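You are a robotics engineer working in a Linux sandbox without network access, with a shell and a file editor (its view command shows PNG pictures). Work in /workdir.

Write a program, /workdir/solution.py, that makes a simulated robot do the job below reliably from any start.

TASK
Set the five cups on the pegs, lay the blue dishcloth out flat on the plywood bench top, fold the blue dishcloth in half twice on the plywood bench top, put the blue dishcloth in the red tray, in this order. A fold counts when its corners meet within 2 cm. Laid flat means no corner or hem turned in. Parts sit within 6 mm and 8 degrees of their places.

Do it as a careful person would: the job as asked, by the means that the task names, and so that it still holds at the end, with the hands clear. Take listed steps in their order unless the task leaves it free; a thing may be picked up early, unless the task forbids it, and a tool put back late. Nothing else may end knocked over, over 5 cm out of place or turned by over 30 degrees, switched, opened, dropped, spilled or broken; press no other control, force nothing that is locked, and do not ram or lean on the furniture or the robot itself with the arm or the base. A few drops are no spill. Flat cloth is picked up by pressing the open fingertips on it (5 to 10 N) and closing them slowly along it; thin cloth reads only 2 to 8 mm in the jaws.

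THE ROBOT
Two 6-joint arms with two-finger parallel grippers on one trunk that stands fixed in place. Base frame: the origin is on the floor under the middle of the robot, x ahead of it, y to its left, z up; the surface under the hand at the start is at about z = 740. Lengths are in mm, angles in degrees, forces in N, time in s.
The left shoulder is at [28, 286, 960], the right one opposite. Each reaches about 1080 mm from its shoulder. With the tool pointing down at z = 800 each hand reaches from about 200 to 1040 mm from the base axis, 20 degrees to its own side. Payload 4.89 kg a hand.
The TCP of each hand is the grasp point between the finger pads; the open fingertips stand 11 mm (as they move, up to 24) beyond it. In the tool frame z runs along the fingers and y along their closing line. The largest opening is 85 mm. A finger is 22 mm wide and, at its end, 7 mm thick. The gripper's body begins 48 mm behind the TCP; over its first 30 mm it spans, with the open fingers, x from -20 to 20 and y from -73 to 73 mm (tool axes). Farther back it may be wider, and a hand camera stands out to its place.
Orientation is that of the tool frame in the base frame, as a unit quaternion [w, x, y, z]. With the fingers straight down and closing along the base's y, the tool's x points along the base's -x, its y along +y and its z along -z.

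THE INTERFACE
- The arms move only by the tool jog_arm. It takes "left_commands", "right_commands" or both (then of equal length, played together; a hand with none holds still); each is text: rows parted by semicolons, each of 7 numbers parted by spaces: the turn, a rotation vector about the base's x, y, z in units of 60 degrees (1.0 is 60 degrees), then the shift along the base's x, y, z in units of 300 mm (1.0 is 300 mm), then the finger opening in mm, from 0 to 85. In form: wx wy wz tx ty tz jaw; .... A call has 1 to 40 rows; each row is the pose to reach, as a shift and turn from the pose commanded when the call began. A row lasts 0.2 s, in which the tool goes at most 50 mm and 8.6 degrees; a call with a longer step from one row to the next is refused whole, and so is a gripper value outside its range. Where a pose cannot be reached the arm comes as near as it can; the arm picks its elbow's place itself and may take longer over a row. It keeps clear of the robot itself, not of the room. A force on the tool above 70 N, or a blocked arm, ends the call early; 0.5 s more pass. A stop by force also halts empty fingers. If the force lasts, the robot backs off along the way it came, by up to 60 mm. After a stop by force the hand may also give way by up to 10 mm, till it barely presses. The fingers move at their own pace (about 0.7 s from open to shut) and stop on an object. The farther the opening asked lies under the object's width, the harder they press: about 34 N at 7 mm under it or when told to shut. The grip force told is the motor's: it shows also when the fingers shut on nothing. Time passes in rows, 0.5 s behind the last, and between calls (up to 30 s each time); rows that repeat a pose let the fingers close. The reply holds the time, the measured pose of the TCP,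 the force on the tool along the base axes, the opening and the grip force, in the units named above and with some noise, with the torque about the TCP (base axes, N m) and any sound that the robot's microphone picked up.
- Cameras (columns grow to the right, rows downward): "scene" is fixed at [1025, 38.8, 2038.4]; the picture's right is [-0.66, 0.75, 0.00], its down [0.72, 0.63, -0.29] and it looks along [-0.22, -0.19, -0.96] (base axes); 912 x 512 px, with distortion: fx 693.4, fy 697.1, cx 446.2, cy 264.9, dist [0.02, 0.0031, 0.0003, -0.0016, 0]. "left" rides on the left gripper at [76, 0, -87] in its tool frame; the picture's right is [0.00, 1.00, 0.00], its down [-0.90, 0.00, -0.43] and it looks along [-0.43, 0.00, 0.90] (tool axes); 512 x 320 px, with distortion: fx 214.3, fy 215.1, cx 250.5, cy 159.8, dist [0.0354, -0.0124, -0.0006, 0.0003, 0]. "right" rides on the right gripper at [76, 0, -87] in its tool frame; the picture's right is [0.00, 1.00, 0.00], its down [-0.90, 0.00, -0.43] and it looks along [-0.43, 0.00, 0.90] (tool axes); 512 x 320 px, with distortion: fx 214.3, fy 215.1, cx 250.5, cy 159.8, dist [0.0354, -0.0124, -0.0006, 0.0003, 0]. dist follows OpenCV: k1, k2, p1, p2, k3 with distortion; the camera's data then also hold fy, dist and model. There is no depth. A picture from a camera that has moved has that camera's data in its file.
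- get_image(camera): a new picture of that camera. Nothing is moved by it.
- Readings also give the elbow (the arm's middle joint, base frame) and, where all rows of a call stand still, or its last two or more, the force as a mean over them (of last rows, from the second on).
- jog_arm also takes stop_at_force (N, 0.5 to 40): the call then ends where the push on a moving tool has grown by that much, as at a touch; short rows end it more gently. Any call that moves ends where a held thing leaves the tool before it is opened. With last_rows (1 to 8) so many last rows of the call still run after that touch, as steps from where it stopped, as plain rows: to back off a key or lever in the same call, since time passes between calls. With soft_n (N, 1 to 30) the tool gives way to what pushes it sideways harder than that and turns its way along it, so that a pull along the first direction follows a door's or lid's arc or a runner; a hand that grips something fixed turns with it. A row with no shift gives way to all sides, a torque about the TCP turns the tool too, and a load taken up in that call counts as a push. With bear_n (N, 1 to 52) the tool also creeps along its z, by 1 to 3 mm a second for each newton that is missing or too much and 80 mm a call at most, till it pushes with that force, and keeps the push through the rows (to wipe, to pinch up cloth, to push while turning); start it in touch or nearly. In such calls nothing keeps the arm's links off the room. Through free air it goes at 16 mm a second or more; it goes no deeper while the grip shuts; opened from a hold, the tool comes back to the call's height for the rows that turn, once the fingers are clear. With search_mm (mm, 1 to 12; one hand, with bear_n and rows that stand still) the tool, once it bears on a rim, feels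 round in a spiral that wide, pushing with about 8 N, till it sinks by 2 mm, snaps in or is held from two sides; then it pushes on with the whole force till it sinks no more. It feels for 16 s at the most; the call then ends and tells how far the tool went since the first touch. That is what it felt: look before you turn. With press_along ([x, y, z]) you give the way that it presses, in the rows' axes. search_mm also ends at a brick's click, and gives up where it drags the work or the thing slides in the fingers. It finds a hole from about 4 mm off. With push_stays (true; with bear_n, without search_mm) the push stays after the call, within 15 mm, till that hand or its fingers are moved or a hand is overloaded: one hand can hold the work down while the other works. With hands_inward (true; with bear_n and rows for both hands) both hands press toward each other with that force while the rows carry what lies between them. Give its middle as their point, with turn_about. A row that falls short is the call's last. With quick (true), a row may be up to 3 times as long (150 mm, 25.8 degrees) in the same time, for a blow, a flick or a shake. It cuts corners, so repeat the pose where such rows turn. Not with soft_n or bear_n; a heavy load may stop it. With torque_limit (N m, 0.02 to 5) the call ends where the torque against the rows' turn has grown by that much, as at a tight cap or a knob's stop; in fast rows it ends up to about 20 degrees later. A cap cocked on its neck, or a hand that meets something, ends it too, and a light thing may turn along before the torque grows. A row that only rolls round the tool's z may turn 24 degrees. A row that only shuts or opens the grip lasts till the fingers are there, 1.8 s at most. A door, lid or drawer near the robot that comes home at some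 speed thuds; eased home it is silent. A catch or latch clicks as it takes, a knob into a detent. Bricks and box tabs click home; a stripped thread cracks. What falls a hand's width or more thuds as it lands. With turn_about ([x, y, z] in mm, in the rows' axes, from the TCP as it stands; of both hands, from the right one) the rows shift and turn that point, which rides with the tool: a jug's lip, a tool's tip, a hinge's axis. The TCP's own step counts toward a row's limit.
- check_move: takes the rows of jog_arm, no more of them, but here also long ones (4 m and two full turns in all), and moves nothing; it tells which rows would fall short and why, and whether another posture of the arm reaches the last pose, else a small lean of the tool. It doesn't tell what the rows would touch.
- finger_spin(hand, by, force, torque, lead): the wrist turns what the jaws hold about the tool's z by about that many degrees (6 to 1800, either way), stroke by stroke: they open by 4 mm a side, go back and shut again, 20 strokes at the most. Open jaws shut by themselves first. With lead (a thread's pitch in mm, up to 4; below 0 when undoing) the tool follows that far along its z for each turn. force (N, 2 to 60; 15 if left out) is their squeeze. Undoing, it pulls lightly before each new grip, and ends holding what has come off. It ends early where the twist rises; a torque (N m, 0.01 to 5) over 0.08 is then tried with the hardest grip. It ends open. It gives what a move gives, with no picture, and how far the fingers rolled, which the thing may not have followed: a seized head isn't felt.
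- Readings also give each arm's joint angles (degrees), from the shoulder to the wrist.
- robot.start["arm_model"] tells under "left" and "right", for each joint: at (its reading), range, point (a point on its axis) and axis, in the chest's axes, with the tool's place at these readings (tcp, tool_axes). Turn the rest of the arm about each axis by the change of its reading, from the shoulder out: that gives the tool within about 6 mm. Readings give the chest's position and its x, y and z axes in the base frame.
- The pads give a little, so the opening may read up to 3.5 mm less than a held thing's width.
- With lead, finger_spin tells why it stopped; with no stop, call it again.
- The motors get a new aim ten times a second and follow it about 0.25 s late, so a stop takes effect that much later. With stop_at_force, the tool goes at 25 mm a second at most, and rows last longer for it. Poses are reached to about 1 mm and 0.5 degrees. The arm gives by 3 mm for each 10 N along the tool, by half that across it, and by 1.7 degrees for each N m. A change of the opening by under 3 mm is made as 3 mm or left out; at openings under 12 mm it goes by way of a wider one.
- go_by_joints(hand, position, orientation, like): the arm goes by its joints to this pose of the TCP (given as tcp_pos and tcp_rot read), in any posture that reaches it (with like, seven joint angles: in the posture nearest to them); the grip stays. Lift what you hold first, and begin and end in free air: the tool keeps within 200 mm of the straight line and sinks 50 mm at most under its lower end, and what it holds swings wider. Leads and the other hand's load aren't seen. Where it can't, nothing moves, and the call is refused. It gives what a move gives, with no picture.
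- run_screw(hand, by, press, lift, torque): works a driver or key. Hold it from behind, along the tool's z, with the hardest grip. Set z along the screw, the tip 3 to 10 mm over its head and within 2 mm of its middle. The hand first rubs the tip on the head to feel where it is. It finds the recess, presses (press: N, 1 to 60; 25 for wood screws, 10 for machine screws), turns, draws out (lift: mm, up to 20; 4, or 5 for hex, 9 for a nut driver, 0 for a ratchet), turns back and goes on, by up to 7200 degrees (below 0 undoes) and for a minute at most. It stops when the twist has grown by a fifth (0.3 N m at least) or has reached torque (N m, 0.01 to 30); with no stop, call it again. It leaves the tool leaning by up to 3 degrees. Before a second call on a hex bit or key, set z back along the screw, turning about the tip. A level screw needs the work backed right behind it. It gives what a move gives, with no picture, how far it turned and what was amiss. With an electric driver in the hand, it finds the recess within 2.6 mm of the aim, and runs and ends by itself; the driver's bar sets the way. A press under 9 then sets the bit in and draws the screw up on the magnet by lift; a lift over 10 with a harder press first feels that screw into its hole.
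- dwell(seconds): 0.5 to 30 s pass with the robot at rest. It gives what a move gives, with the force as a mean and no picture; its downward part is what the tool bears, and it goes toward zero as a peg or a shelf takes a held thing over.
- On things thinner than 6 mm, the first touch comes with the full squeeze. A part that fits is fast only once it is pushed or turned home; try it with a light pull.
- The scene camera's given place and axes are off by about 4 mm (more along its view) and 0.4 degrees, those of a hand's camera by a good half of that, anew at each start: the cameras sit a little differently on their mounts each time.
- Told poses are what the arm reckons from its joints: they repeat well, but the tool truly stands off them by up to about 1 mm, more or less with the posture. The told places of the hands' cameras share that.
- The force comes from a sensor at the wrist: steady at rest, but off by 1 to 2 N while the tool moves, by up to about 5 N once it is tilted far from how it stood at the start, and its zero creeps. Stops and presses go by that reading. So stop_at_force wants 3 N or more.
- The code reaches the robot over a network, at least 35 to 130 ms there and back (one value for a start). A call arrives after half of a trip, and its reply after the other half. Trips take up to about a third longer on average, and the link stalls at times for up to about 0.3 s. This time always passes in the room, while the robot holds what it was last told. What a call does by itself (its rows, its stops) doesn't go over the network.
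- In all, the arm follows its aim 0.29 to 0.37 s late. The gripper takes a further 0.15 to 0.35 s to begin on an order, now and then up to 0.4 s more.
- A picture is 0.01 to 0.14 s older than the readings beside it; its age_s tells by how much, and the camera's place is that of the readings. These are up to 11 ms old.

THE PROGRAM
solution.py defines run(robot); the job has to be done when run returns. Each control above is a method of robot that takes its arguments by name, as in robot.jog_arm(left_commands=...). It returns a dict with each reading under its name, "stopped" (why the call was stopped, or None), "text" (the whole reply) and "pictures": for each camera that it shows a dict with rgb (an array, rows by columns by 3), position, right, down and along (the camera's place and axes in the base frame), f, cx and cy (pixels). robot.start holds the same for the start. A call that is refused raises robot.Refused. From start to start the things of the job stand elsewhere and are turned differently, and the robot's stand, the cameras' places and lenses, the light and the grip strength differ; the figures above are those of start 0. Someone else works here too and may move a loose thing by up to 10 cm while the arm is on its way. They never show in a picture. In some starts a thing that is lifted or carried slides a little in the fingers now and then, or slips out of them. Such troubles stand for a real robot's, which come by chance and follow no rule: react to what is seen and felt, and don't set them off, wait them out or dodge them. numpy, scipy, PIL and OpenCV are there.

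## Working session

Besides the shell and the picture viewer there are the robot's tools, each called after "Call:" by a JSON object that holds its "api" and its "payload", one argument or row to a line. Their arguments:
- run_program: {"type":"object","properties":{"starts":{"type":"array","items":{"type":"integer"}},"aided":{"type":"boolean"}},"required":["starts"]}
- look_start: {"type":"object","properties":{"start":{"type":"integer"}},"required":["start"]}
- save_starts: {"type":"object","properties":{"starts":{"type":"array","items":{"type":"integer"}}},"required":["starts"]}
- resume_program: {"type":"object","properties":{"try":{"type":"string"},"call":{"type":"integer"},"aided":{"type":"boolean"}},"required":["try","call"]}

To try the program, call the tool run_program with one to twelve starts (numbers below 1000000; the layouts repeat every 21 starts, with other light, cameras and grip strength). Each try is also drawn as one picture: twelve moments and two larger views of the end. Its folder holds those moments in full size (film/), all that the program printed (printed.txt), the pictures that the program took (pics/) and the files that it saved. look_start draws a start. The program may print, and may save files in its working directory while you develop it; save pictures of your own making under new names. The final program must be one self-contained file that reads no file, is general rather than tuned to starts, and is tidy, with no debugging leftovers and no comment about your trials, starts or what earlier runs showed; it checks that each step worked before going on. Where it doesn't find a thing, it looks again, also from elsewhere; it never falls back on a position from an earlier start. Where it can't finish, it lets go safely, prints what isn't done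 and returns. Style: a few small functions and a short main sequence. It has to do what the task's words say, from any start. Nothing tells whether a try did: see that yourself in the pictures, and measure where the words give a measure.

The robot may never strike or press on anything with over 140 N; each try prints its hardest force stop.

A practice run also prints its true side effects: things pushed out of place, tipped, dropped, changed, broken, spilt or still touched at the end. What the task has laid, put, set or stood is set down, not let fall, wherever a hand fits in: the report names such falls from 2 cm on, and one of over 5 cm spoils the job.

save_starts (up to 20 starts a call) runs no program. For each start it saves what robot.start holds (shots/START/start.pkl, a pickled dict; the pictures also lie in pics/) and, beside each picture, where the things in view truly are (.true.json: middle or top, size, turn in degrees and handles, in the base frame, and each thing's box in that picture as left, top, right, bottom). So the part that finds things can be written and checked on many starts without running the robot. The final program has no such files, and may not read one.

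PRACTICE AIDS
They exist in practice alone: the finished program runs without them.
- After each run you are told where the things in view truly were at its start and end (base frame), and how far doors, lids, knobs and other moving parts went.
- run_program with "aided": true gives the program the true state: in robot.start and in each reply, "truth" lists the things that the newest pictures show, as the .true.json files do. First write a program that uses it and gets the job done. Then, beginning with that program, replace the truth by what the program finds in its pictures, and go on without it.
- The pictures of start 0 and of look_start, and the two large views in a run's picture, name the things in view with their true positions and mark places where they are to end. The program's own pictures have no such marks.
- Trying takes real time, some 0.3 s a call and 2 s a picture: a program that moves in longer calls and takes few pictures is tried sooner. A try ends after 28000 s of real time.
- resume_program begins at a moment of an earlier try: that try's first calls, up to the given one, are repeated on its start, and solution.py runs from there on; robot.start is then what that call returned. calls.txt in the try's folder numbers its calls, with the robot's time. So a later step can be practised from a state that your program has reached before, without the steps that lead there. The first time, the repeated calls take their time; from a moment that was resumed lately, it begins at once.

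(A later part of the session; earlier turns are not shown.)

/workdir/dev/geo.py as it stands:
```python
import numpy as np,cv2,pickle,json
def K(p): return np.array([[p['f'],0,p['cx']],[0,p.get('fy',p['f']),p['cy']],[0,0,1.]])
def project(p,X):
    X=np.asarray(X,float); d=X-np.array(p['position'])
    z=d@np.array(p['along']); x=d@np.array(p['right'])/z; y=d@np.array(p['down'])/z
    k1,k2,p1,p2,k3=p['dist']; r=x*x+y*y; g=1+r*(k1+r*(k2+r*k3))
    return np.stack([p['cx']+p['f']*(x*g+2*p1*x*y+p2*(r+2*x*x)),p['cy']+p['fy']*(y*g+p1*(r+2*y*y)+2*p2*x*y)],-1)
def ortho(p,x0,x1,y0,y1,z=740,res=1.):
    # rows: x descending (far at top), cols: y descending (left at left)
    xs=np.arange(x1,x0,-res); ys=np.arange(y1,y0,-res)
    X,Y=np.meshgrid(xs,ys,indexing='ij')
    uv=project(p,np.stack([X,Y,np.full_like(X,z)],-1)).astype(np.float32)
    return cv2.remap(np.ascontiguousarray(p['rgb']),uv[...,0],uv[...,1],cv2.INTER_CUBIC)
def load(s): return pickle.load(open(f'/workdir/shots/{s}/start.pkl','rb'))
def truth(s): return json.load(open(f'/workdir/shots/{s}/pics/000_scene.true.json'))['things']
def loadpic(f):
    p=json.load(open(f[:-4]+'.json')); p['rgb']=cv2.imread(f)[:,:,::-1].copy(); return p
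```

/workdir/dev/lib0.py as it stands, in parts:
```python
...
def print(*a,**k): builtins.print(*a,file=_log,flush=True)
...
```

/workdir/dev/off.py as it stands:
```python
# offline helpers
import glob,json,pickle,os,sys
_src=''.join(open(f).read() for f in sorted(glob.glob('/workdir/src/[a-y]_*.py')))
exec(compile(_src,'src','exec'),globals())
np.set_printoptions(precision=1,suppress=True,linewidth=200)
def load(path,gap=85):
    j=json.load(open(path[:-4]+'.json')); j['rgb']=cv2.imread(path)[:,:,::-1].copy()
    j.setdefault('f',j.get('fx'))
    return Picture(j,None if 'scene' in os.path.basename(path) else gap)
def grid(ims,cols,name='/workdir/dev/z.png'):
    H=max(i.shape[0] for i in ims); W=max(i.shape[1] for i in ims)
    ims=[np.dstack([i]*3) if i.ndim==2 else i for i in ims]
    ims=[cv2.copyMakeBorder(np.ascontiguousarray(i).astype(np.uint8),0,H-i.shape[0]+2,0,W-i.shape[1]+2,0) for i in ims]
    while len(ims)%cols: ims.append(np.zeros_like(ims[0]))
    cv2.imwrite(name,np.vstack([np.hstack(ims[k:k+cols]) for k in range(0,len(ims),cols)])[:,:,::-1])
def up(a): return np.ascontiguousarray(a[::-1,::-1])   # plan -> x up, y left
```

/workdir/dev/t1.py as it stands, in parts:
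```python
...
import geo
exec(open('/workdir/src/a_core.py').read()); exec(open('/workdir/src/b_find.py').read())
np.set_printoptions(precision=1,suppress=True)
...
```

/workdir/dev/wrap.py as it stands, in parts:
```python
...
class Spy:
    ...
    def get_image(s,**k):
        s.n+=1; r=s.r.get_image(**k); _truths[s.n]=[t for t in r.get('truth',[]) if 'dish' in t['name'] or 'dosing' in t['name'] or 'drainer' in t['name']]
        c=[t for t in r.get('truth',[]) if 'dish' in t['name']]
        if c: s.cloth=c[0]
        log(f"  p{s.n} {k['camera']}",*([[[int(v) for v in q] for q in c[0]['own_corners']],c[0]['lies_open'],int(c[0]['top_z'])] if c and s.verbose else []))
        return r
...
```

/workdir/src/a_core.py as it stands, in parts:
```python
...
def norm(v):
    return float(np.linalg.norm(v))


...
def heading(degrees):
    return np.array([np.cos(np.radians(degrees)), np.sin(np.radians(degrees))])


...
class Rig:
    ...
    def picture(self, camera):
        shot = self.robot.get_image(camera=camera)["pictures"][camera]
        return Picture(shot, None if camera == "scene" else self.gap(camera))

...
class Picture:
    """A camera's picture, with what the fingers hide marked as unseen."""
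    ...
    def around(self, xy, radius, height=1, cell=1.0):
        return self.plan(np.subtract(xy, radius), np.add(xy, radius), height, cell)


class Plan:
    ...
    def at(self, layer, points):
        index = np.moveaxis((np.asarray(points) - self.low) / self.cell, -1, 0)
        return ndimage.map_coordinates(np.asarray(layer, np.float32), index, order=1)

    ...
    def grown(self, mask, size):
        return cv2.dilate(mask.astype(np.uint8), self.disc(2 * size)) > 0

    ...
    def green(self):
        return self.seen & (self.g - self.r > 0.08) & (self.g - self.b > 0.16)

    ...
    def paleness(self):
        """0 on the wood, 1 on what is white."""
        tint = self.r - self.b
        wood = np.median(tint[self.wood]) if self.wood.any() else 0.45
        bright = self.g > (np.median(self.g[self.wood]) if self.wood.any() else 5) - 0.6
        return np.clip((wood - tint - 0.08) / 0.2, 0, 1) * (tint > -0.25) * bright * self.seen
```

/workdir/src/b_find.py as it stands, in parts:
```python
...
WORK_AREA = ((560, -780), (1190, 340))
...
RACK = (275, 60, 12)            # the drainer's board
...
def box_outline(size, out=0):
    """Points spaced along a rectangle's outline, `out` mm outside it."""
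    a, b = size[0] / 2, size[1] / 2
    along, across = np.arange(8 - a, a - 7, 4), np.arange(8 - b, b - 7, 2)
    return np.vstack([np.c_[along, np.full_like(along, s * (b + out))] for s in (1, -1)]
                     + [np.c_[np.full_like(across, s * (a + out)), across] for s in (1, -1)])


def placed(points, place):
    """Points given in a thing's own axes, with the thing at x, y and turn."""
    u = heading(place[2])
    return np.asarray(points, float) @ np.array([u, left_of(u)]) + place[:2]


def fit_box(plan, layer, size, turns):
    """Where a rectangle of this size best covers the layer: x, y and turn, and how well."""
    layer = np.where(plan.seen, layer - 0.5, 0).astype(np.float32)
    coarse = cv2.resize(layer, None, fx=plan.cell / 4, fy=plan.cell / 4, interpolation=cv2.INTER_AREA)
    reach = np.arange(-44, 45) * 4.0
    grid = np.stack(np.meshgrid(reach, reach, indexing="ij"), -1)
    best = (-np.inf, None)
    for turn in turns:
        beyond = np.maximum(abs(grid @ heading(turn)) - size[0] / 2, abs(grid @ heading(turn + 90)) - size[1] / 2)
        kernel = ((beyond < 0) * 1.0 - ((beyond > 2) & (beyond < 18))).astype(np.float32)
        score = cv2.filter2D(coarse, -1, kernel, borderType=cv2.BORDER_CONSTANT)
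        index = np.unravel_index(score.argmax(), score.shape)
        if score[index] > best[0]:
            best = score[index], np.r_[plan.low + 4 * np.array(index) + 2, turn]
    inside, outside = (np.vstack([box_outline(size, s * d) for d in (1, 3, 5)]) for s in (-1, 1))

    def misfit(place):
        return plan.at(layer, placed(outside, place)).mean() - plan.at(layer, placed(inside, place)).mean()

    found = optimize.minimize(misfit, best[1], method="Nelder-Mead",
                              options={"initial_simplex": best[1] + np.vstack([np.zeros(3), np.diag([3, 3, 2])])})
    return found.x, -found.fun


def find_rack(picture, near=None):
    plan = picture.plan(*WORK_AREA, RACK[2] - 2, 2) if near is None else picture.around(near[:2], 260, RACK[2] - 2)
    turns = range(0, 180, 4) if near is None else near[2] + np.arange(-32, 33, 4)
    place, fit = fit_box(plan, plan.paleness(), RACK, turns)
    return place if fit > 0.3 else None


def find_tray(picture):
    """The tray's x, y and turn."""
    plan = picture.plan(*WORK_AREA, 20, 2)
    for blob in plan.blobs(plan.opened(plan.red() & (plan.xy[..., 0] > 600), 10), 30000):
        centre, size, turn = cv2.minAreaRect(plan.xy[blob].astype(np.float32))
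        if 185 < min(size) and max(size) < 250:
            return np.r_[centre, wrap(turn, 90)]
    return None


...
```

View /workdir/dev/z.png

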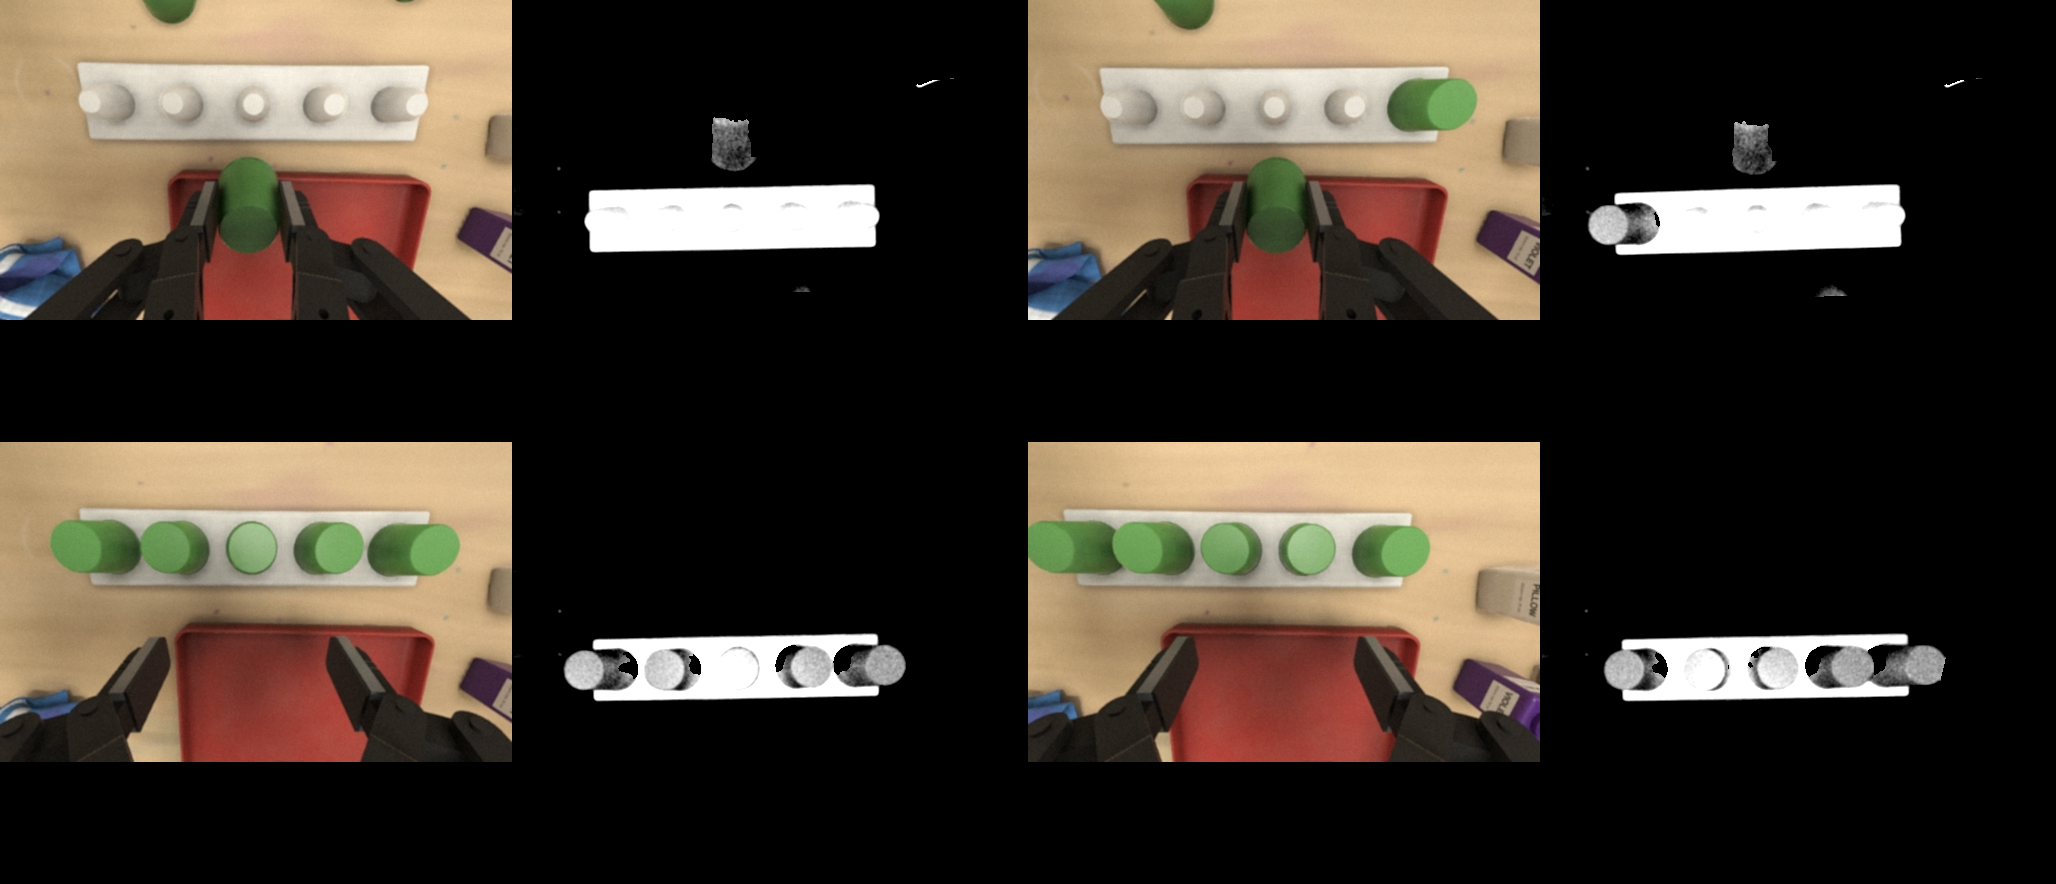

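```bash
cd /workdir && python3 - <<'E'
s=open('src/b_find.py').read()
a=s.index('def fit_box'); b=s.index('def find_tray')
s=s[:a]+'''def fit_box(plan, layer, size, turns):
    """Where a rectangle of about this size best covers the layer: x, y and turn, and how well."""
    coarse = cv2.resize(layer.astype(np.float32), None, fx=plan.cell / 4, fy=plan.cell / 4, interpolation=cv2.INTER_AREA)
    reach = np.arange(-44, 45) * 4.0
    grid = np.stack(np.meshgrid(reach, reach, indexing="ij"), -1)
    best = (-np.inf, None)
    for turn in turns:
        beyond = np.maximum(abs(grid @ heading(turn)) - size[0] / 2, abs(grid @ heading(turn + 90)) - size[1] / 2)
        kernel = ((beyond < 0) * 1.0 - ((beyond > 2) & (beyond < 18))).astype(np.float32)
        score = cv2.filter2D(coarse, -1, kernel, borderType=cv2.BORDER_CONSTANT)
        index = np.unravel_index(score.argmax(), score.shape)
        if score[index] > best[0]:
            best = score[index], np.r_[plan.low + 4 * np.array(index) + 2, turn, 1]
    inside, outside = (np.vstack([box_outline(size, s * d) for d in (1, 3, 5, 7)]) for s in (-1, 1))

    def misfit(place):
        scale = np.clip(place[3], 0.95, 1.05)
        return plan.at(layer, placed(outside * scale, place)).mean() - plan.at(layer, placed(inside * scale, place)).mean()

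    found = optimize.minimize(misfit, best[1], method="Nelder-Mead",
                              options={"initial_simplex": best[1] + np.vstack([np.zeros(4), np.diag([4, 4, 2, 0.02])])})
    return found.x[:3], -found.fun


def find_rack(picture, near=None):
    plan = picture.plan(*WORK_AREA, RACK[2] - 2, 2) if near is None else picture.around(near[:2], 260, RACK[2] - 2)
    turns = range(0, 180, 4) if near is None else near[2] + np.arange(-32, 33, 4)
    known = plan.seen & ~plan.grown(plan.green(), 2)
    place, fit = fit_box(plan, (plan.paleness() - 0.5) * known, RACK, turns)
    return place if fit > 0.3 else None


'''+s[b:]
open('src/b_find.py','w').write(s)
E
cat > dev/z.py <<'E'
from off import *
for run in ('031_start0','031_start14','031_start17'):
    T=json.load(open(f'../runs/{run}/truths.json'))
    calls=sorted(int(k) for k in T)
    pics=[f for f in sorted(glob.glob(f'../runs/{run}/pics/*.png')) if '/000_' not in f]
    for f,c in list(zip(pics,calls))[:17]:
        t=[x for x in T[str(c)] if 'drainer' in x['name']]
        if not t: continue
        p=load(f,34)
        if 'right' in f and np.linalg.norm(p.eye[:2]-t[0]['centre'][:2])>40: continue
        r=find_rack(p,np.r_[t[0]['centre'][:2],t[0]['yaw']]+[8,-8,4]); print(f[-22:],r-np.r_[t[0]['centre'][:2],t[0]['yaw']],t[0]['centre'])
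E
cd dev && python3 z.py; cat t1.py
```

```text
rt0/pics/001_scene.png [ 0.1 -2.2  0.3] [729.0, -135.0, 761.0]
rt0/pics/002_scene.png [ 0.1 -2.3  0.3] [729.0, -135.0, 761.0]
rt0/pics/014_right.png [-3.  -0.6  0.2] [729.0, -135.0, 761.0]
rt0/pics/029_right.png [-2.3 -1.6 -0.3] [727.0, -132.0, 761.0]
rt0/pics/045_right.png [-2.9 -0.8 -0. ] [726.0, -134.0, 761.0]
rt0/pics/061_right.png [-2.1 -1.6 -0.1] [724.0, -135.0, 761.0]
rt0/pics/079_right.png [-2.8 -0.4  0.6] [723.0, -137.0, 761.0]
rt0/pics/087_right.png [-2.1 -1.5  0.1] [721.0, -138.0, 761.0]
rt0/pics/089_right.png [-2.2  0.5  0.1] [721.0, -138.0, 761.0]
rt0/pics/092_scene.png [ 1.  -2.6  0.3] [721.0, -138.0, 761.0]
t14/pics/001_scene.png [-1.5 -0.3 -0.3] [723.0, -99.0, 761.0]
t14/pics/002_scene.png [-1.5 -0.3 -0.3] [723.0, -99.0, 761.0]
import sys; sys.path.insert(0,'/workdir/dev')
import geo
exec(open('/workdir/src/a_core.py').read()); exec(open('/workdir/src/b_find.py').read())
np.set_printoptions(precision=1,suppress=True)
for s in range(40):
    p=Picture(geo.load(s)['pictures']['scene']); t=geo.truth(s)
    cups=[np.array(x['centre'][:2]) for x in t if 'dosing' in x['name']]; d=[x for x in t if 'drainer' in x['name']][0]; tr=[x for x in t if x['name']=='cloth tray'][0]
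    f=find_cups(p); r=find_rack(p); y=find_tray(p)
    print(s,len(cups),len(f),[round(min(norm(c-k) for k in cups)) for c in f], None if r is None else np.r_[r[:2]-d['centre'][:2],wrap(r[2]-d['yaw'],180)], None if y is None else np.r_[y[:2]-tr['top'][:2],y[2]])Traceback (most recent call last):
  File "/workdir/dev/z.py", line 11, in <module>
    r=find_rack(p,np.r_[t[0]['centre'][:2],t[0]['yaw']]+[8,-8,4]); print(f[-22:],r-np.r_[t[0]['centre'][:2],t[0]['yaw']],t[0]['centre'])
                                                                                 ~^~~~~~~~~~~~~~~~~~~~~~~~~~~~~~~~~~~~~~
TypeError: unsupported operand type(s) for -: 'NoneType' and 'float'
```

```bash
cd /workdir/dev && cat > z.py <<'E'
from off import *
ims=[]
for run in ('031_start14','031_start17'):
    T=json.load(open(f'../runs/{run}/truths.json'))
    calls=sorted(int(k) for k in T)
    pics=[f for f in sorted(glob.glob(f'../runs/{run}/pics/*.png')) if '/000_' not in f]
    for f,c in list(zip(pics,calls))[:17]:
        t=[x for x in T[str(c)] if 'drainer' in x['name']]
        if not t: continue
        p=load(f,34)
        if 'right' in f and np.linalg.norm(p.eye[:2]-t[0]['centre'][:2])>40: continue
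        r=find_rack(p,np.r_[t[0]['centre'][:2],t[0]['yaw']]+[8,-8,4]); print(f[-22:],r if r is None else r-np.r_[t[0]['centre'][:2],t[0]['yaw']],t[0]['centre'])
        if r is None and len(ims)<4: ims+=[p.rgb,up(p.around(t[0]['centre'][:2],200,10).paleness()*255)]
grid(ims,4)
E
python3 z.py
```

```text
t14/pics/001_scene.png [-1.5 -0.3 -0.3] [723.0, -99.0, 761.0]
t14/pics/002_scene.png [-1.5 -0.3 -0.3] [723.0, -99.0, 761.0]
rt14/pics/005_left.png None [723.0, -99.0, 761.0]
rt14/pics/013_left.png [ 1.7 -1.3 -0.1] [723.0, -99.0, 761.0]
t14/pics/030_right.png [ 0.  -2.  -0.1] [723.0, -99.0, 761.0]
t14/pics/046_right.png [ 0.3 -2.1 -0.1] [723.0, -99.0, 761.0]
t14/pics/062_right.png [ 0.3 -2.1 -0.1] [723.0, -99.0, 761.0]
t14/pics/078_right.png [ 0.2 -2.2 -0.1] [723.0, -99.0, 761.0]
t14/pics/086_right.png [ 0.6  1.2 -0.2] [723.0, -99.0, 761.0]
t14/pics/088_scene.png [-1.4 -0.2 -0.3] [723.0, -99.0, 761.0]
t17/pics/001_scene.png [-4.5 -9.5 -0.8] [712.0, -234.0, 761.0]
t17/pics/002_scene.png [-4.5 -9.4 -0.8] [712.0, -234.0, 761.0]
t17/pics/013_right.png [-2.7 -0.5 -0.3] [712.0, -234.0, 761.0]
t17/pics/029_right.png [-3.  -1.5 -0. ] [712.0, -234.0, 761.0]
t17/pics/045_right.png [-3.  -0.5 -0. ] [712.0, -234.0, 761.0]
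t17/pics/061_right.png [-3.  -1.5 -0. ] [712.0, -234.0, 761.0]
t17/pics/077_right.png [-3.  -1.5 -0. ] [712.0, -234.0, 761.0]
t17/pics/085_right.png [-3.  -1.5 -0. ] [712.0, -234.0, 761.0]
t17/pics/087_scene.png [ -4.8 -10.2  -0.7] [712.0, -234.0, 761.0]
```

View /workdir/dev/z.png

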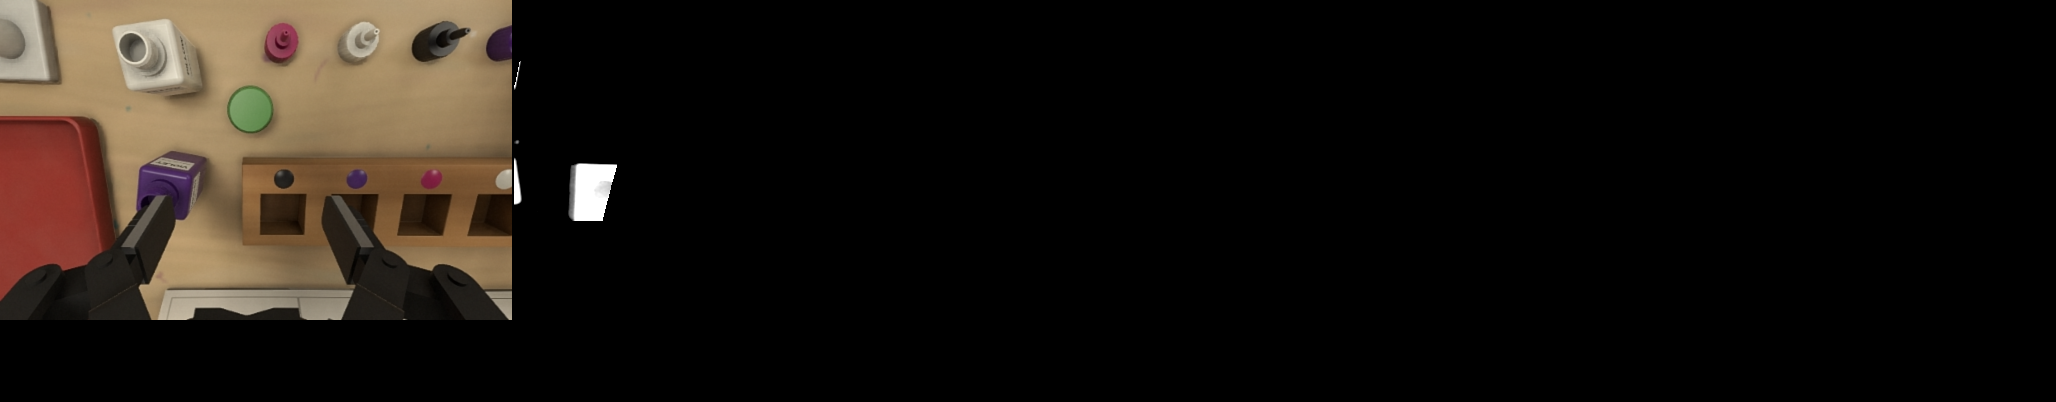

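```bash
cd /workdir/dev && cat > z.py <<'E'
from off import *
ims=[]
for run in ('031_start14','031_start17'):
    T=json.load(open(f'../runs/{run}/truths.json'))
    calls=sorted(int(k) for k in T)
    pics=[f for f in sorted(glob.glob(f'../runs/{run}/pics/*.png')) if '/000_' not in f]
    for f,c in list(zip(pics,calls))[-3:]:
        t=[x for x in T[str(c)] if 'dish' in x['name']][0]
        p=load(f); C=np.array(t['own_corners']); print(C.tolist(),t['lies_open'],t['top_z'])
        pl=p.around(C[:,:2].mean(0),170,10,0.6); im=up(pl.rgb)
        for k,q in enumerate(C):
            i=(pl.xy.shape[0]-1)-(q[:2]-pl.low)/pl.cell; cv2.circle(im,(int(i[1]),int(i[0])),4,(255,0,0),1); cv2.putText(im,f'{k}:{q[2]-740:.0f}',(int(i[1])+5,int(i[0])),0,0.5,(255,0,0),1)
        ims.append(im)
grid(ims,3)
E
python3 z.py
```

```text
[[879.0, -240.0, 741.0], [873.0, -370.0, 742.0], [950.0, -396.0, 741.0], [980.0, -167.0, 741.0]] 0.34 799.0
[[879.0, -240.0, 741.0], [873.0, -370.0, 742.0], [950.0, -396.0, 741.0], [980.0, -167.0, 741.0]] 0.34 799.0
[[879.0, -240.0, 741.0], [873.0, -370.0, 742.0], [950.0, -396.0, 741.0], [980.0, -167.0, 741.0]] 0.34 799.0
[[831.0, -387.0, 741.0], [745.0, -480.0, 762.0], [777.0, -519.0, 750.0], [950.0, -395.0, 741.0]] 0.29 803.0
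[[831.0, -387.0, 741.0], [745.0, -480.0, 762.0], [777.0, -519.0, 750.0], [950.0, -395.0, 741.0]] 0.29 803.0
[[831.0, -387.0, 741.0], [745.0, -480.0, 762.0], [777.0, -519.0, 750.0], [950.0, -395.0, 741.0]] 0.29 803.0
```

View /workdir/dev/z.png

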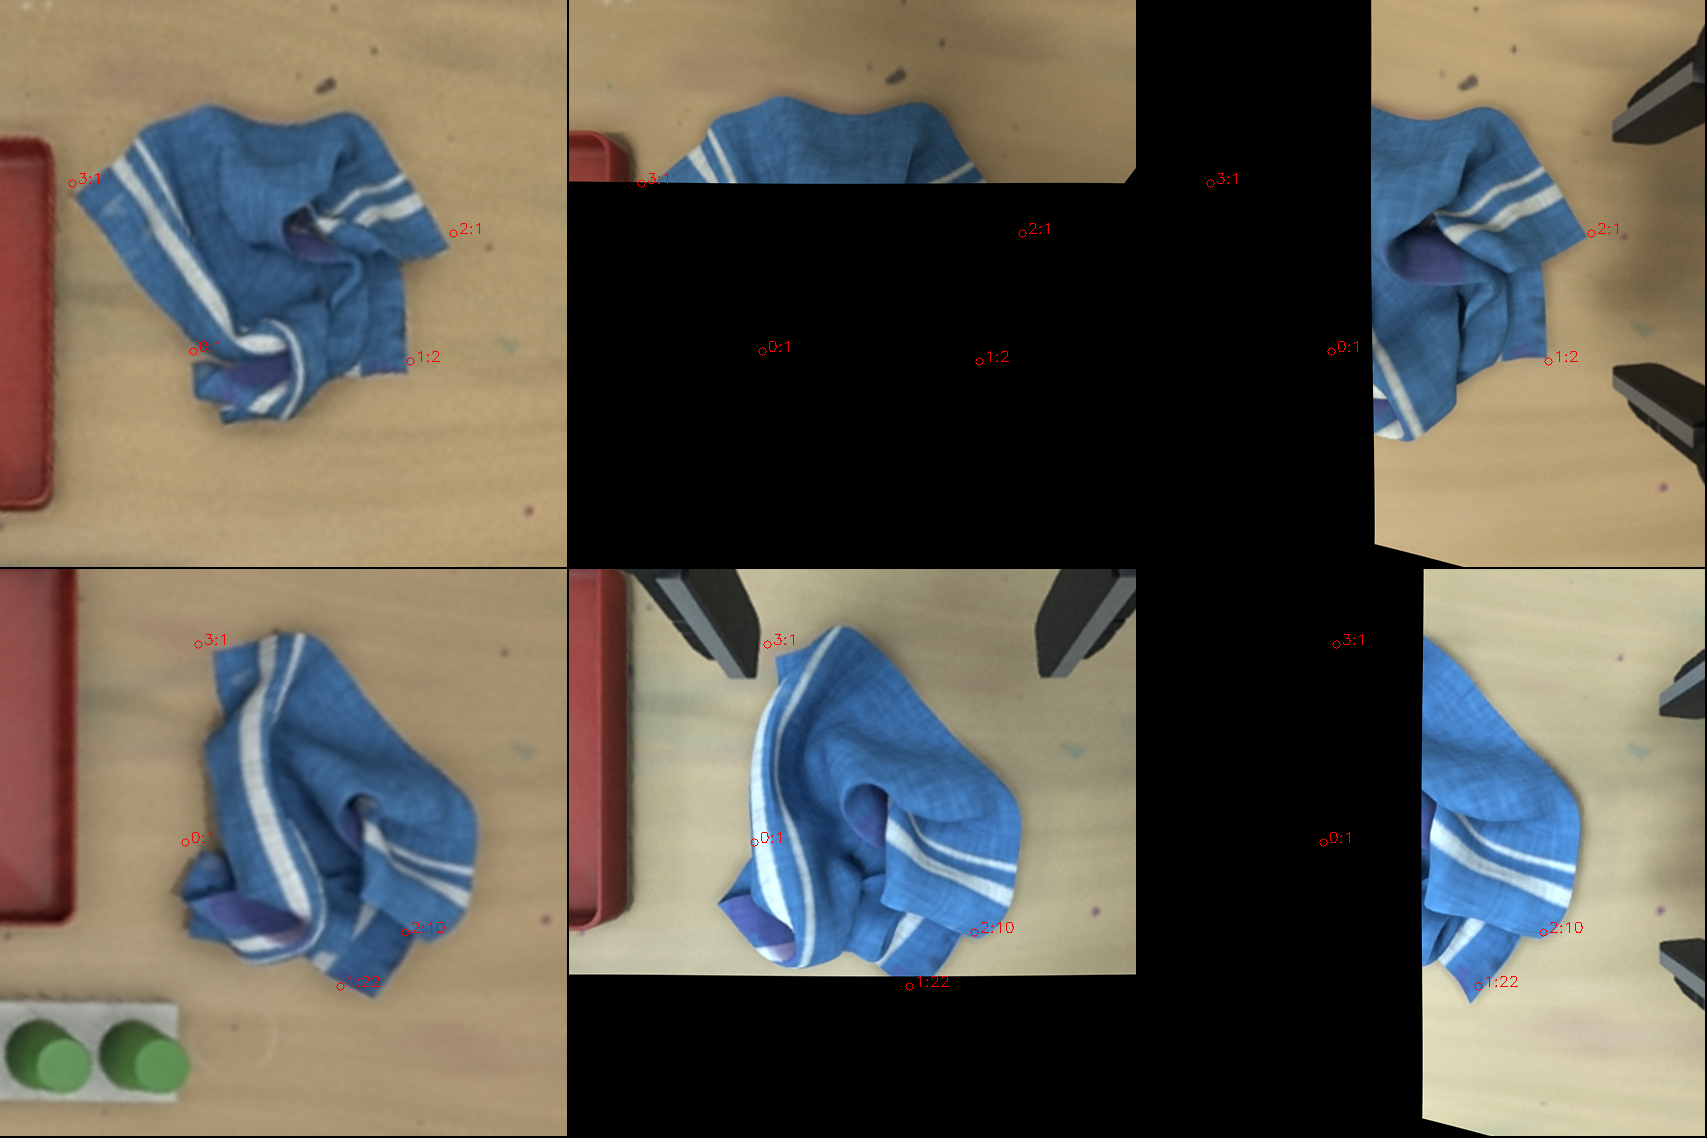

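```bash
cd /workdir/dev && cat > z.py <<'E'
from off import *
import geo
ims=[]
for s in range(21):
    p=Picture(geo.load(s)['pictures']['scene']); T=geo.truth(s)
    t=[x for x in T if 'dish' in x['name']][0]; C=np.array(t['own_corners'])
    d=[x for x in T if 'drainer' in x['name']][0]
    print(s,C.astype(int).tolist(),t['lies_open'],'rack',d['centre'][:2],d['yaw'])
    pl=p.around(t['centre'][:2] if 'centre' in t else C[:,:2].mean(0),150,10,1.05); im=up(pl.rgb)
    for k,q in enumerate(C):
        i=(pl.xy.shape[0]-1)-(q[:2]-pl.low)/pl.cell; cv2.circle(im,(int(i[1]),int(i[0])),3,(255,0,0),1); cv2.putText(im,f'{k}',(int(i[1])+5,int(i[0])),0,0.5,(255,0,0),1)
    cv2.putText(im,str(s),(5,20),0,0.7,(0,0,0),2)
    ims.append(im)
grid(ims,7)
E
python3 z.py
```

```text
0 [[910, -305, 741], [880, -431, 754], [956, -463, 741], [1032, -296, 741]] 0.32 rack [729.0, -135.0] -89.0
1 [[879, -286, 741], [855, -410, 754], [874, -400, 772], [1010, -342, 741]] 0.24 rack [732.0, -141.0] -91.0
2 [[910, -286, 741], [892, -412, 763], [962, -446, 741], [1015, -217, 741]] 0.34 rack [714.0, -146.0] -88.0
3 [[843, -327, 741], [847, -463, 755], [915, -522, 741], [990, -342, 741]] 0.32 rack [716.0, -174.0] -89.0
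4 [[865, -251, 741], [816, -388, 742], [846, -371, 742], [993, -279, 741]] 0.29 rack [718.0, -106.0] -90.0
5 [[833, -263, 741], [816, -376, 762], [839, -397, 763], [975, -305, 741]] 0.26 rack [716.0, -350.0] 94.0
6 [[820, -253, 741], [790, -352, 750], [810, -328, 780], [963, -328, 741]] 0.26 rack [730.0, -128.0] -86.0
7 [[811, -388, 741], [801, -515, 752], [816, -528, 756], [949, -445, 741]] 0.28 rack [722.0, -207.0] -85.0
8 [[804, -311, 741], [785, -432, 763], [799, -430, 777], [941, -324, 741]] 0.27 rack [726.0, -123.0] -92.0
9 [[858, -259, 741], [827, -387, 750], [909, -411, 741], [985, -247, 741]] 0.32 rack [724.0, -110.0] -84.0
10 [[803, -262, 741], [789, -399, 747], [863, -383, 744], [925, -237, 741]] 0.3 rack [729.0, -74.0] -90.0
11 [[873, -304, 741], [842, -419, 761], [870, -431, 767], [1010, -368, 741]] 0.24 rack [723.0, -130.0] -90.0
12 [[861, -333, 745], [782, -450, 742], [828, -491, 741], [976, -373, 742]] 0.3 rack [723.0, -137.0] -89.0
13 [[909, -300, 741], [890, -419, 751], [909, -433, 752], [1041, -338, 741]] 0.26 rack [725.0, -106.0] -90.0
14 [[879, -240, 741], [873, -370, 742], [950, -396, 741], [980, -167, 741]] 0.34 rack [723.0, -99.0] -92.0
15 [[808, -311, 741], [763, -423, 755], [806, -451, 741], [923, -382, 741]] 0.3 rack [730.0, -165.0] -91.0
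16 [[800, -299, 741], [813, -410, 743], [848, -451, 762], [944, -301, 742]] 0.26 rack [719.0, -176.0] -88.0
17 [[831, -387, 741], [745, -480, 762], [777, -519, 750], [950, -395, 741]] 0.29 rack [712.0, -234.0] -90.0
18 [[829, -259, 741], [732, -362, 745], [817, -450, 741], [963, -310, 742]] 0.38 rack [720.0, -157.0] -88.0
19 [[896, -336, 742], [803, -431, 742], [821, -494, 741], [1023, -374, 741]] 0.31 rack [717.0, -150.0] -89.0
20 [[833, -335, 741], [841, -465, 749], [849, -478, 759], [973, -398, 741]] 0.26 rack [729.0, -110.0] -91.0
```

View /workdir/dev/z.png

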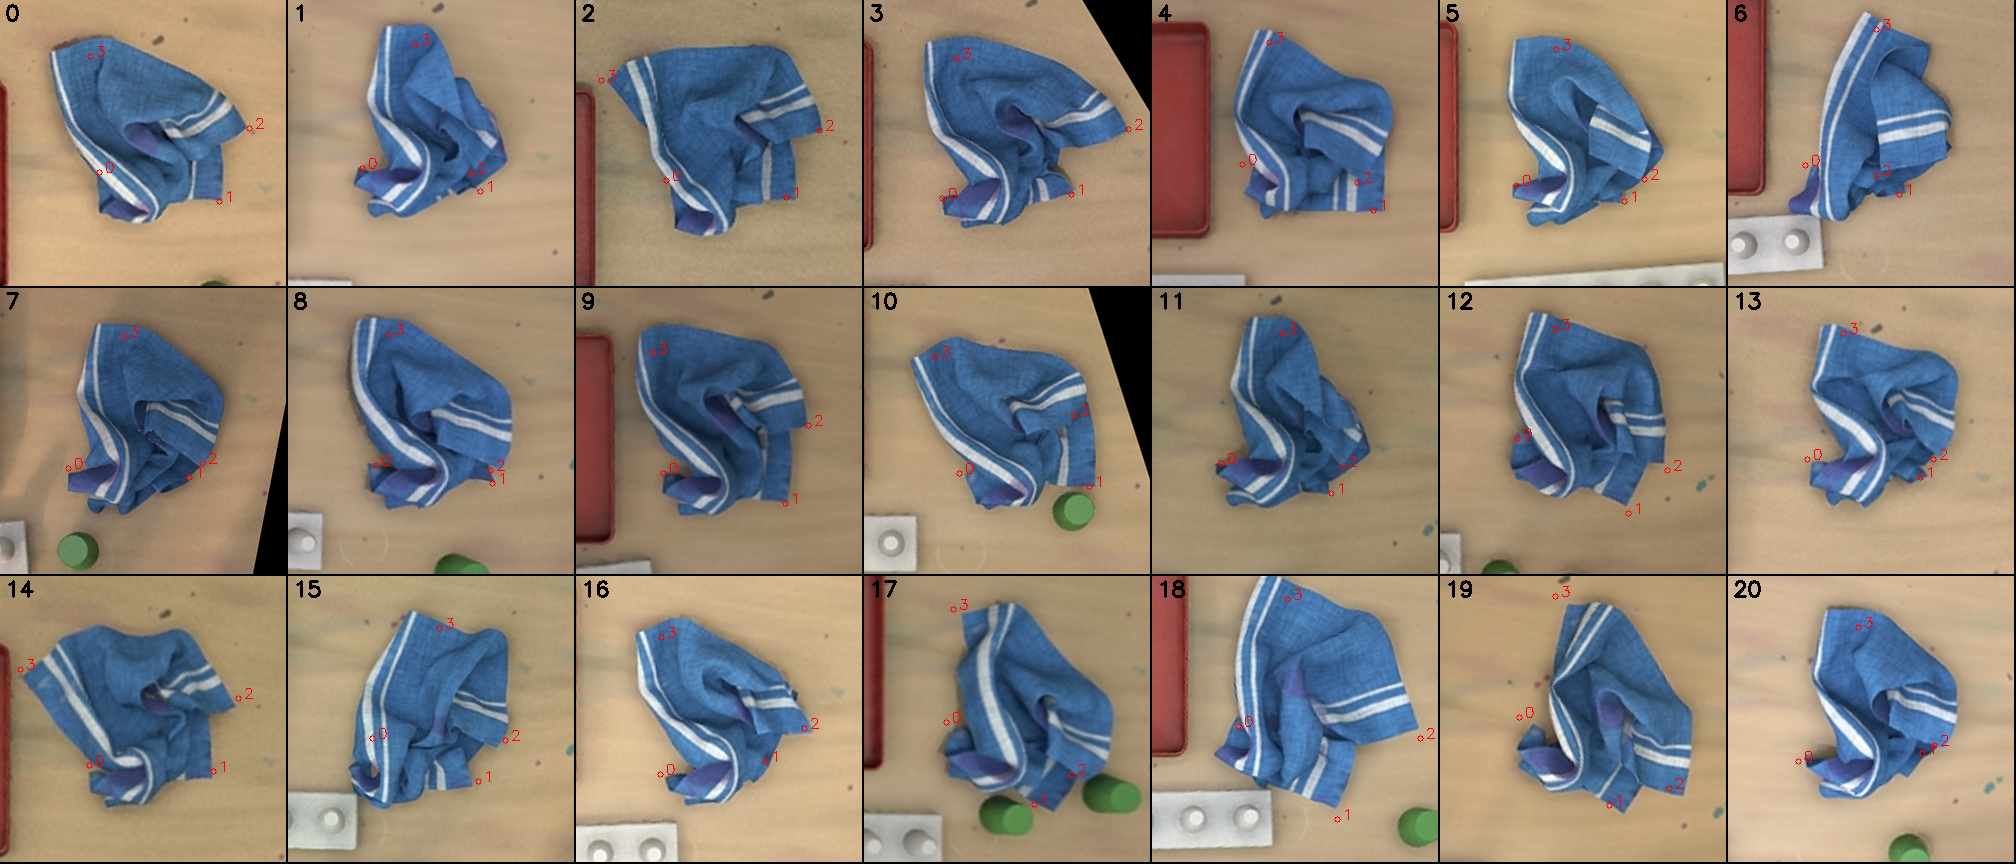

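```bash
cd /workdir/dev && cat e21.py; echo -----; cat e10.py e11.py | cut -c1-220; echo ----; grep -n "def " lib0.py; sed -n '/def pinch3/,/^def [a-z]*(/p' lib0.py | head -40
```

```text
def run(robot):
    g=Rig(robot); c=g.cloth()[:,:2]; h='right'
    n=(c[0]+c[3])/2; u=unit((c[1]+c[2])/2-n); v=perp(u); az=np.degrees(np.arctan2(u[1],u[0]))
    def R(t,d=0): return tilt(az+d,t)@ori(az+d-90)
    a=n+SIDE*v; a=a+u*(577-a[0])/u[0]; depth=(a-n)@u; Q=R(56,-12)
    g.path(h,[T((*(a-30*u),830),R(35,-12),54),T((*(a-28*u),770),R(48,-12),54),T((*(a-22*u),737),Q,54),T((*(a+12*u),737),Q,54,12)]); g.log(h); g.pic(h)
    g.path(h,[T((*(a+12*u),740),Q,40),T((*(a+6*u),743),Q,24),T((*a,744),Q,12),T((*a,744),Q,0),T((*a,744),Q,0)]); g.path(h,[(None,None,0)]*2); g.log(h); g.pic(h)
    a=a-PULL*u
    g.path(h,[T((*a,770),R(35),0,15)]); g.log(h); c=g.cloth('pulled')[:,:2]
    b=(c[1]+c[2])/2+SIDE*v-(depth+BACK)*u
    way=[]
    for k in range(2,21):
        th=np.pi*k/20; s=(1-np.cos(th))/2
        way.append(T((*(a+(b-a)*s),741+APEX*np.sin(th)+ZE*s),R(max(-TE,min(35,90-np.degrees(th))))))
    g.path(h,way[:10]); g.cloth('apex'); g.pic(h); g.path(h,way[10:]); g.log(h); g.pic(h); pairs(g)
    t=tipof(g,h); z=g.rot(h)[:,2]
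    g.path(h,[T(t,R(-TE),18)]*3+[T(t+[*(30*u),4],R(-TE+10),18,10),T(t+[*(40*u),60],R(-10),18),T((700,-600,930),R(0),40)]); c=pairs(g)
    g.path('right',[((690,-400,870),ori(0,180,20),85)]); g.pic('right')
-----
def run(robot):
    g=Rig(robot)
    c=g.cloth()[:,:2]; u=unit(c[2]-c[1]); v=unit(c[0]-c[1])
    iu,iv=10,14
    P={'left':c[0]+iu*u-iv*v,'right':c[1]+iu*u+iv*v}
    R={h:level(h,P[h],u) for h in P}
    for h in P: pick2(g,h,P[h],R[h]); g.pic(h)
    D=np.linalg.norm(P['left']-P['right'])
    R={h:rz(8)@R[h] for h in P}
    def at(x,z,j=0): return {h:reachable(h,(x,-440+s*D/2,741+z),R[h])+(j,) for h,s in(('left',1),('right',-1))}
    path2(g,[{h:reachable(h,(*P[h],780),R[h])+(0,) for h in P},at(640,200),at(600,320)],25); g.cloth('hang'); g.pic('left'); g.pic('right')
    path2(g,[at(595,285),at(625,255),at(735,150)],15); g.cloth('half'); g.pic('left'); g.pic('right')
    path2(g,[at(720,120),at(660,50)],15); c=g.cloth('near')[:,:2]; g.pic('left'); g.pic('right')
    Q={'left':c[3]+[iu+8,-iv],'right':c[2]+[iu+8,iv]}
    def to(dx,z,j): return {h:reachable(h,(Q[h][0]+dx,Q[h][1],741+z),R[h])+(j,) for h in Q}
    path2(g,[to(15,18,0),to(0,8,0)],10); pairs(g)
    path2(g,[to(0,8,24)]*3+[to(-10,30,24),to(-10,120,24)],20)
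    path2(g,[{'left':(np.array([550,100,1000.]),ori(0),40),'right':(np.array([540,-520,950.]),ori(0),40)}],45); pairs(g)
    g.path('right',[((690,-440,870),ori(0,180,20),85)]); g.pic('right')
def run(robot):
    g=Rig(robot); c=g.cloth()[:,:2]; R={h:g.rot(h) for h in BASE}
    Q={'left':c[3]+[2,-5],'right':c[2]+[2,16]}
    def to(dx,z,j): return {h:reachable(h,(Q[h][0]+dx,Q[h][1],741+z),R[h])+(j,) for h in Q}
    path2(g,[to(15,18,0),to(0,8,0)],10); pairs(g)
    path2(g,[to(0,8,30)]*3+[to(0,30,30),to(0,120,30)],20)
    path2(g,[{'left':(np.array([550,100,1000.]),ori(0),40),'right':(np.array([540,-520,950.]),ori(0),40)}],45); c=pairs(g)
    h='right'; u=unit(c[0]-c[1]); v=np.array([u[1],-u[0]])
    a=(c[1]+c[2])/2+55*v+10*u; b=(c[0]+c[3])/2+55*v
    R0=pick(g,a,u,w=44); g.pic(h); arc(g,a,(a+b)/2,R0,0,n=1) if 0 else None
    arc(g,a,b,R0,110,t1=25,u=u,zend=12); g.pic(h); c=let(g,u,fw=5)
    g.path('right',[((690,-380,870),ori(0,180,20),85)]); g.pic('right')
----
6:def rz(d): return Rot.from_euler('z',d,degrees=True).as_matrix()
7:def tilt(az,deg):
9:def ori(yaw=0,az=0,deg=0): return tilt(az,deg)@rz(yaw)@DOWN
11:    def __init__(s,robot):
14:    def pos(s,h): return np.array(s.last[h+'_tcp_pos'])
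15:    def rot(s,h):
17:    def log(s,h,tag=''):
20:    def rows(s,h,rows,**kw):
27:    def path(s,h,way,step=40,**kw):
39:    def pic(s,c):
41:    def cloth(s,tag=''):
46:def pinch(g,h,xy,R,w=36,f=7):
53:def print(*a,**k): builtins.print(*a,file=_log,flush=True)
54:def unit(v): v=np.array(v,float); return v/np.linalg.norm(v)
55:def lean(p,h='right'):
59:def yawfor(close,near=0):
62:def grab(g,xy,close,w=30,f=7,h='right',near=0,z=0):
70:def carry(g,pts,step=20,h='right',**kw):
76:def drop(g,h='right',w=30):
79:def spread(g,h='right',w=40,f=3):
84:def perp(u): return np.array([-u[1],u[0]])
85:def fold(g,a,b,mode='across',w=36,inset=10,apex=110,t0=0,t1=40,over=0,zend=775,pics=True,h='right',near=0,f=7):
110:def stretch(h,p,R):
116:def reachable(h,tip,R):
122:def pick(g,xy,close,w=40,f=7,near=0,h='right',pre=np.eye(3),zc=0):
129:def arc(g,a,b,R0,apex,t0=0,t1=0,zend=8,turn=0,u=None,h='right',n=20):
135:def let(g,u,h='right',w=24,fw=15):
140:def rows2(g,tr,**kw):
151:def path2(g,way,step=20,**kw):
160:def level(h,xy,close):
167:def pick2(g,h,xy,R,w=40,f=7):
173:def pairs(g):
175:def scoop(g,h,edge,u,w=52,depth=42,tl=5,share=1.,f=7,near=0,n=6):
184:def tipof(g,h): return g.pos(h)+24*g.rot(h)[:,2]
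185:def pinch3(g,h,xy,u,w,f,dz,share=0,n=5):
187:    def R(j): return tilt(az,min(18,np.degrees(np.arcsin(min(1,dz/(j+7))))))@R0
194:def pat(g,h,pts,u,w=50,f=8):
200:def park(g): g.path('right',[((540,-520,950),ori(0),40)])
201:def check(g,h,way):
205:def slide(g,h,poses,w=70,f=4,step=12):
211:def T(tip,R,j=0,*a): return (np.array(tip,float)-24*R[:,2],R,j,*a)
def pinch3(g,h,xy,u,w,f,dz,share=0,n=5):
    az=np.degrees(np.arctan2(u[1],u[0])); R0=ori(yawfor(u,0))
    def R(j): return tilt(az,min(18,np.degrees(np.arcsin(min(1,dz/(j+7))))))@R0
    p=np.r_[xy,741]-24*R(w)[:,2]
    g.path(h,[(p+[0,0,60],R(w),w),(p+[0,0,14],R(w),w)])
    g.path(h,[(p-[0,0,12],R(w),w,4)],stop_at_force=3); g.log(h,'touch')
    t=tipof(g,h)
    js=[w,w]+list(np.linspace(w,0,n+1)[1:])+[0]
    g.rows(h,[(t+np.r_[u*share*(w-j)/2,0]-24*R(j)[:,2],R(j),j) for j in js],bear_n=f,press_along=[0,0,-1]); g.log(h,'shut')
def pat(g,h,pts,u,w=50,f=8):
```

```bash
cd /workdir/dev && ls ../runs/011_start14/pics ../runs/030_start14/pics | tr '\n' ' '; cat > z.py <<'E'
from off import *
import geo
ims=[]
for s in range(0,21):
    p=Picture(geo.load(s)['pictures']['scene'])
    pl=p.plan((440,-860),(1100,-150),1,2.5); im=up(pl.rgb); cv2.putText(im,str(s),(5,20),0,0.7,(0,0,0),2); ims.append(im)
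grid(ims,7)
E
python3 z.py
```

```text
../runs/011_start14/pics: 110_scene.json 110_scene.png 111_scene.json 111_scene.png 113_right.json 113_right.png 116_right.json 116_right.png 120_right.json 120_right.png 122_scene.json 122_scene.png  ../runs/030_start14/pics: 168_scene.json 168_scene.png 169_scene.json 169_scene.png 171_right.json 171_right.png 174_right.json 174_right.png 176_scene.json 176_scene.png 178_scene.json 178_scene.png 179_right.json 179_right.png 181_right.json 181_right.png 182_scene.json 182_scene.png 184_scene.json 184_scene.png 186_right.json 186_right.png 
```

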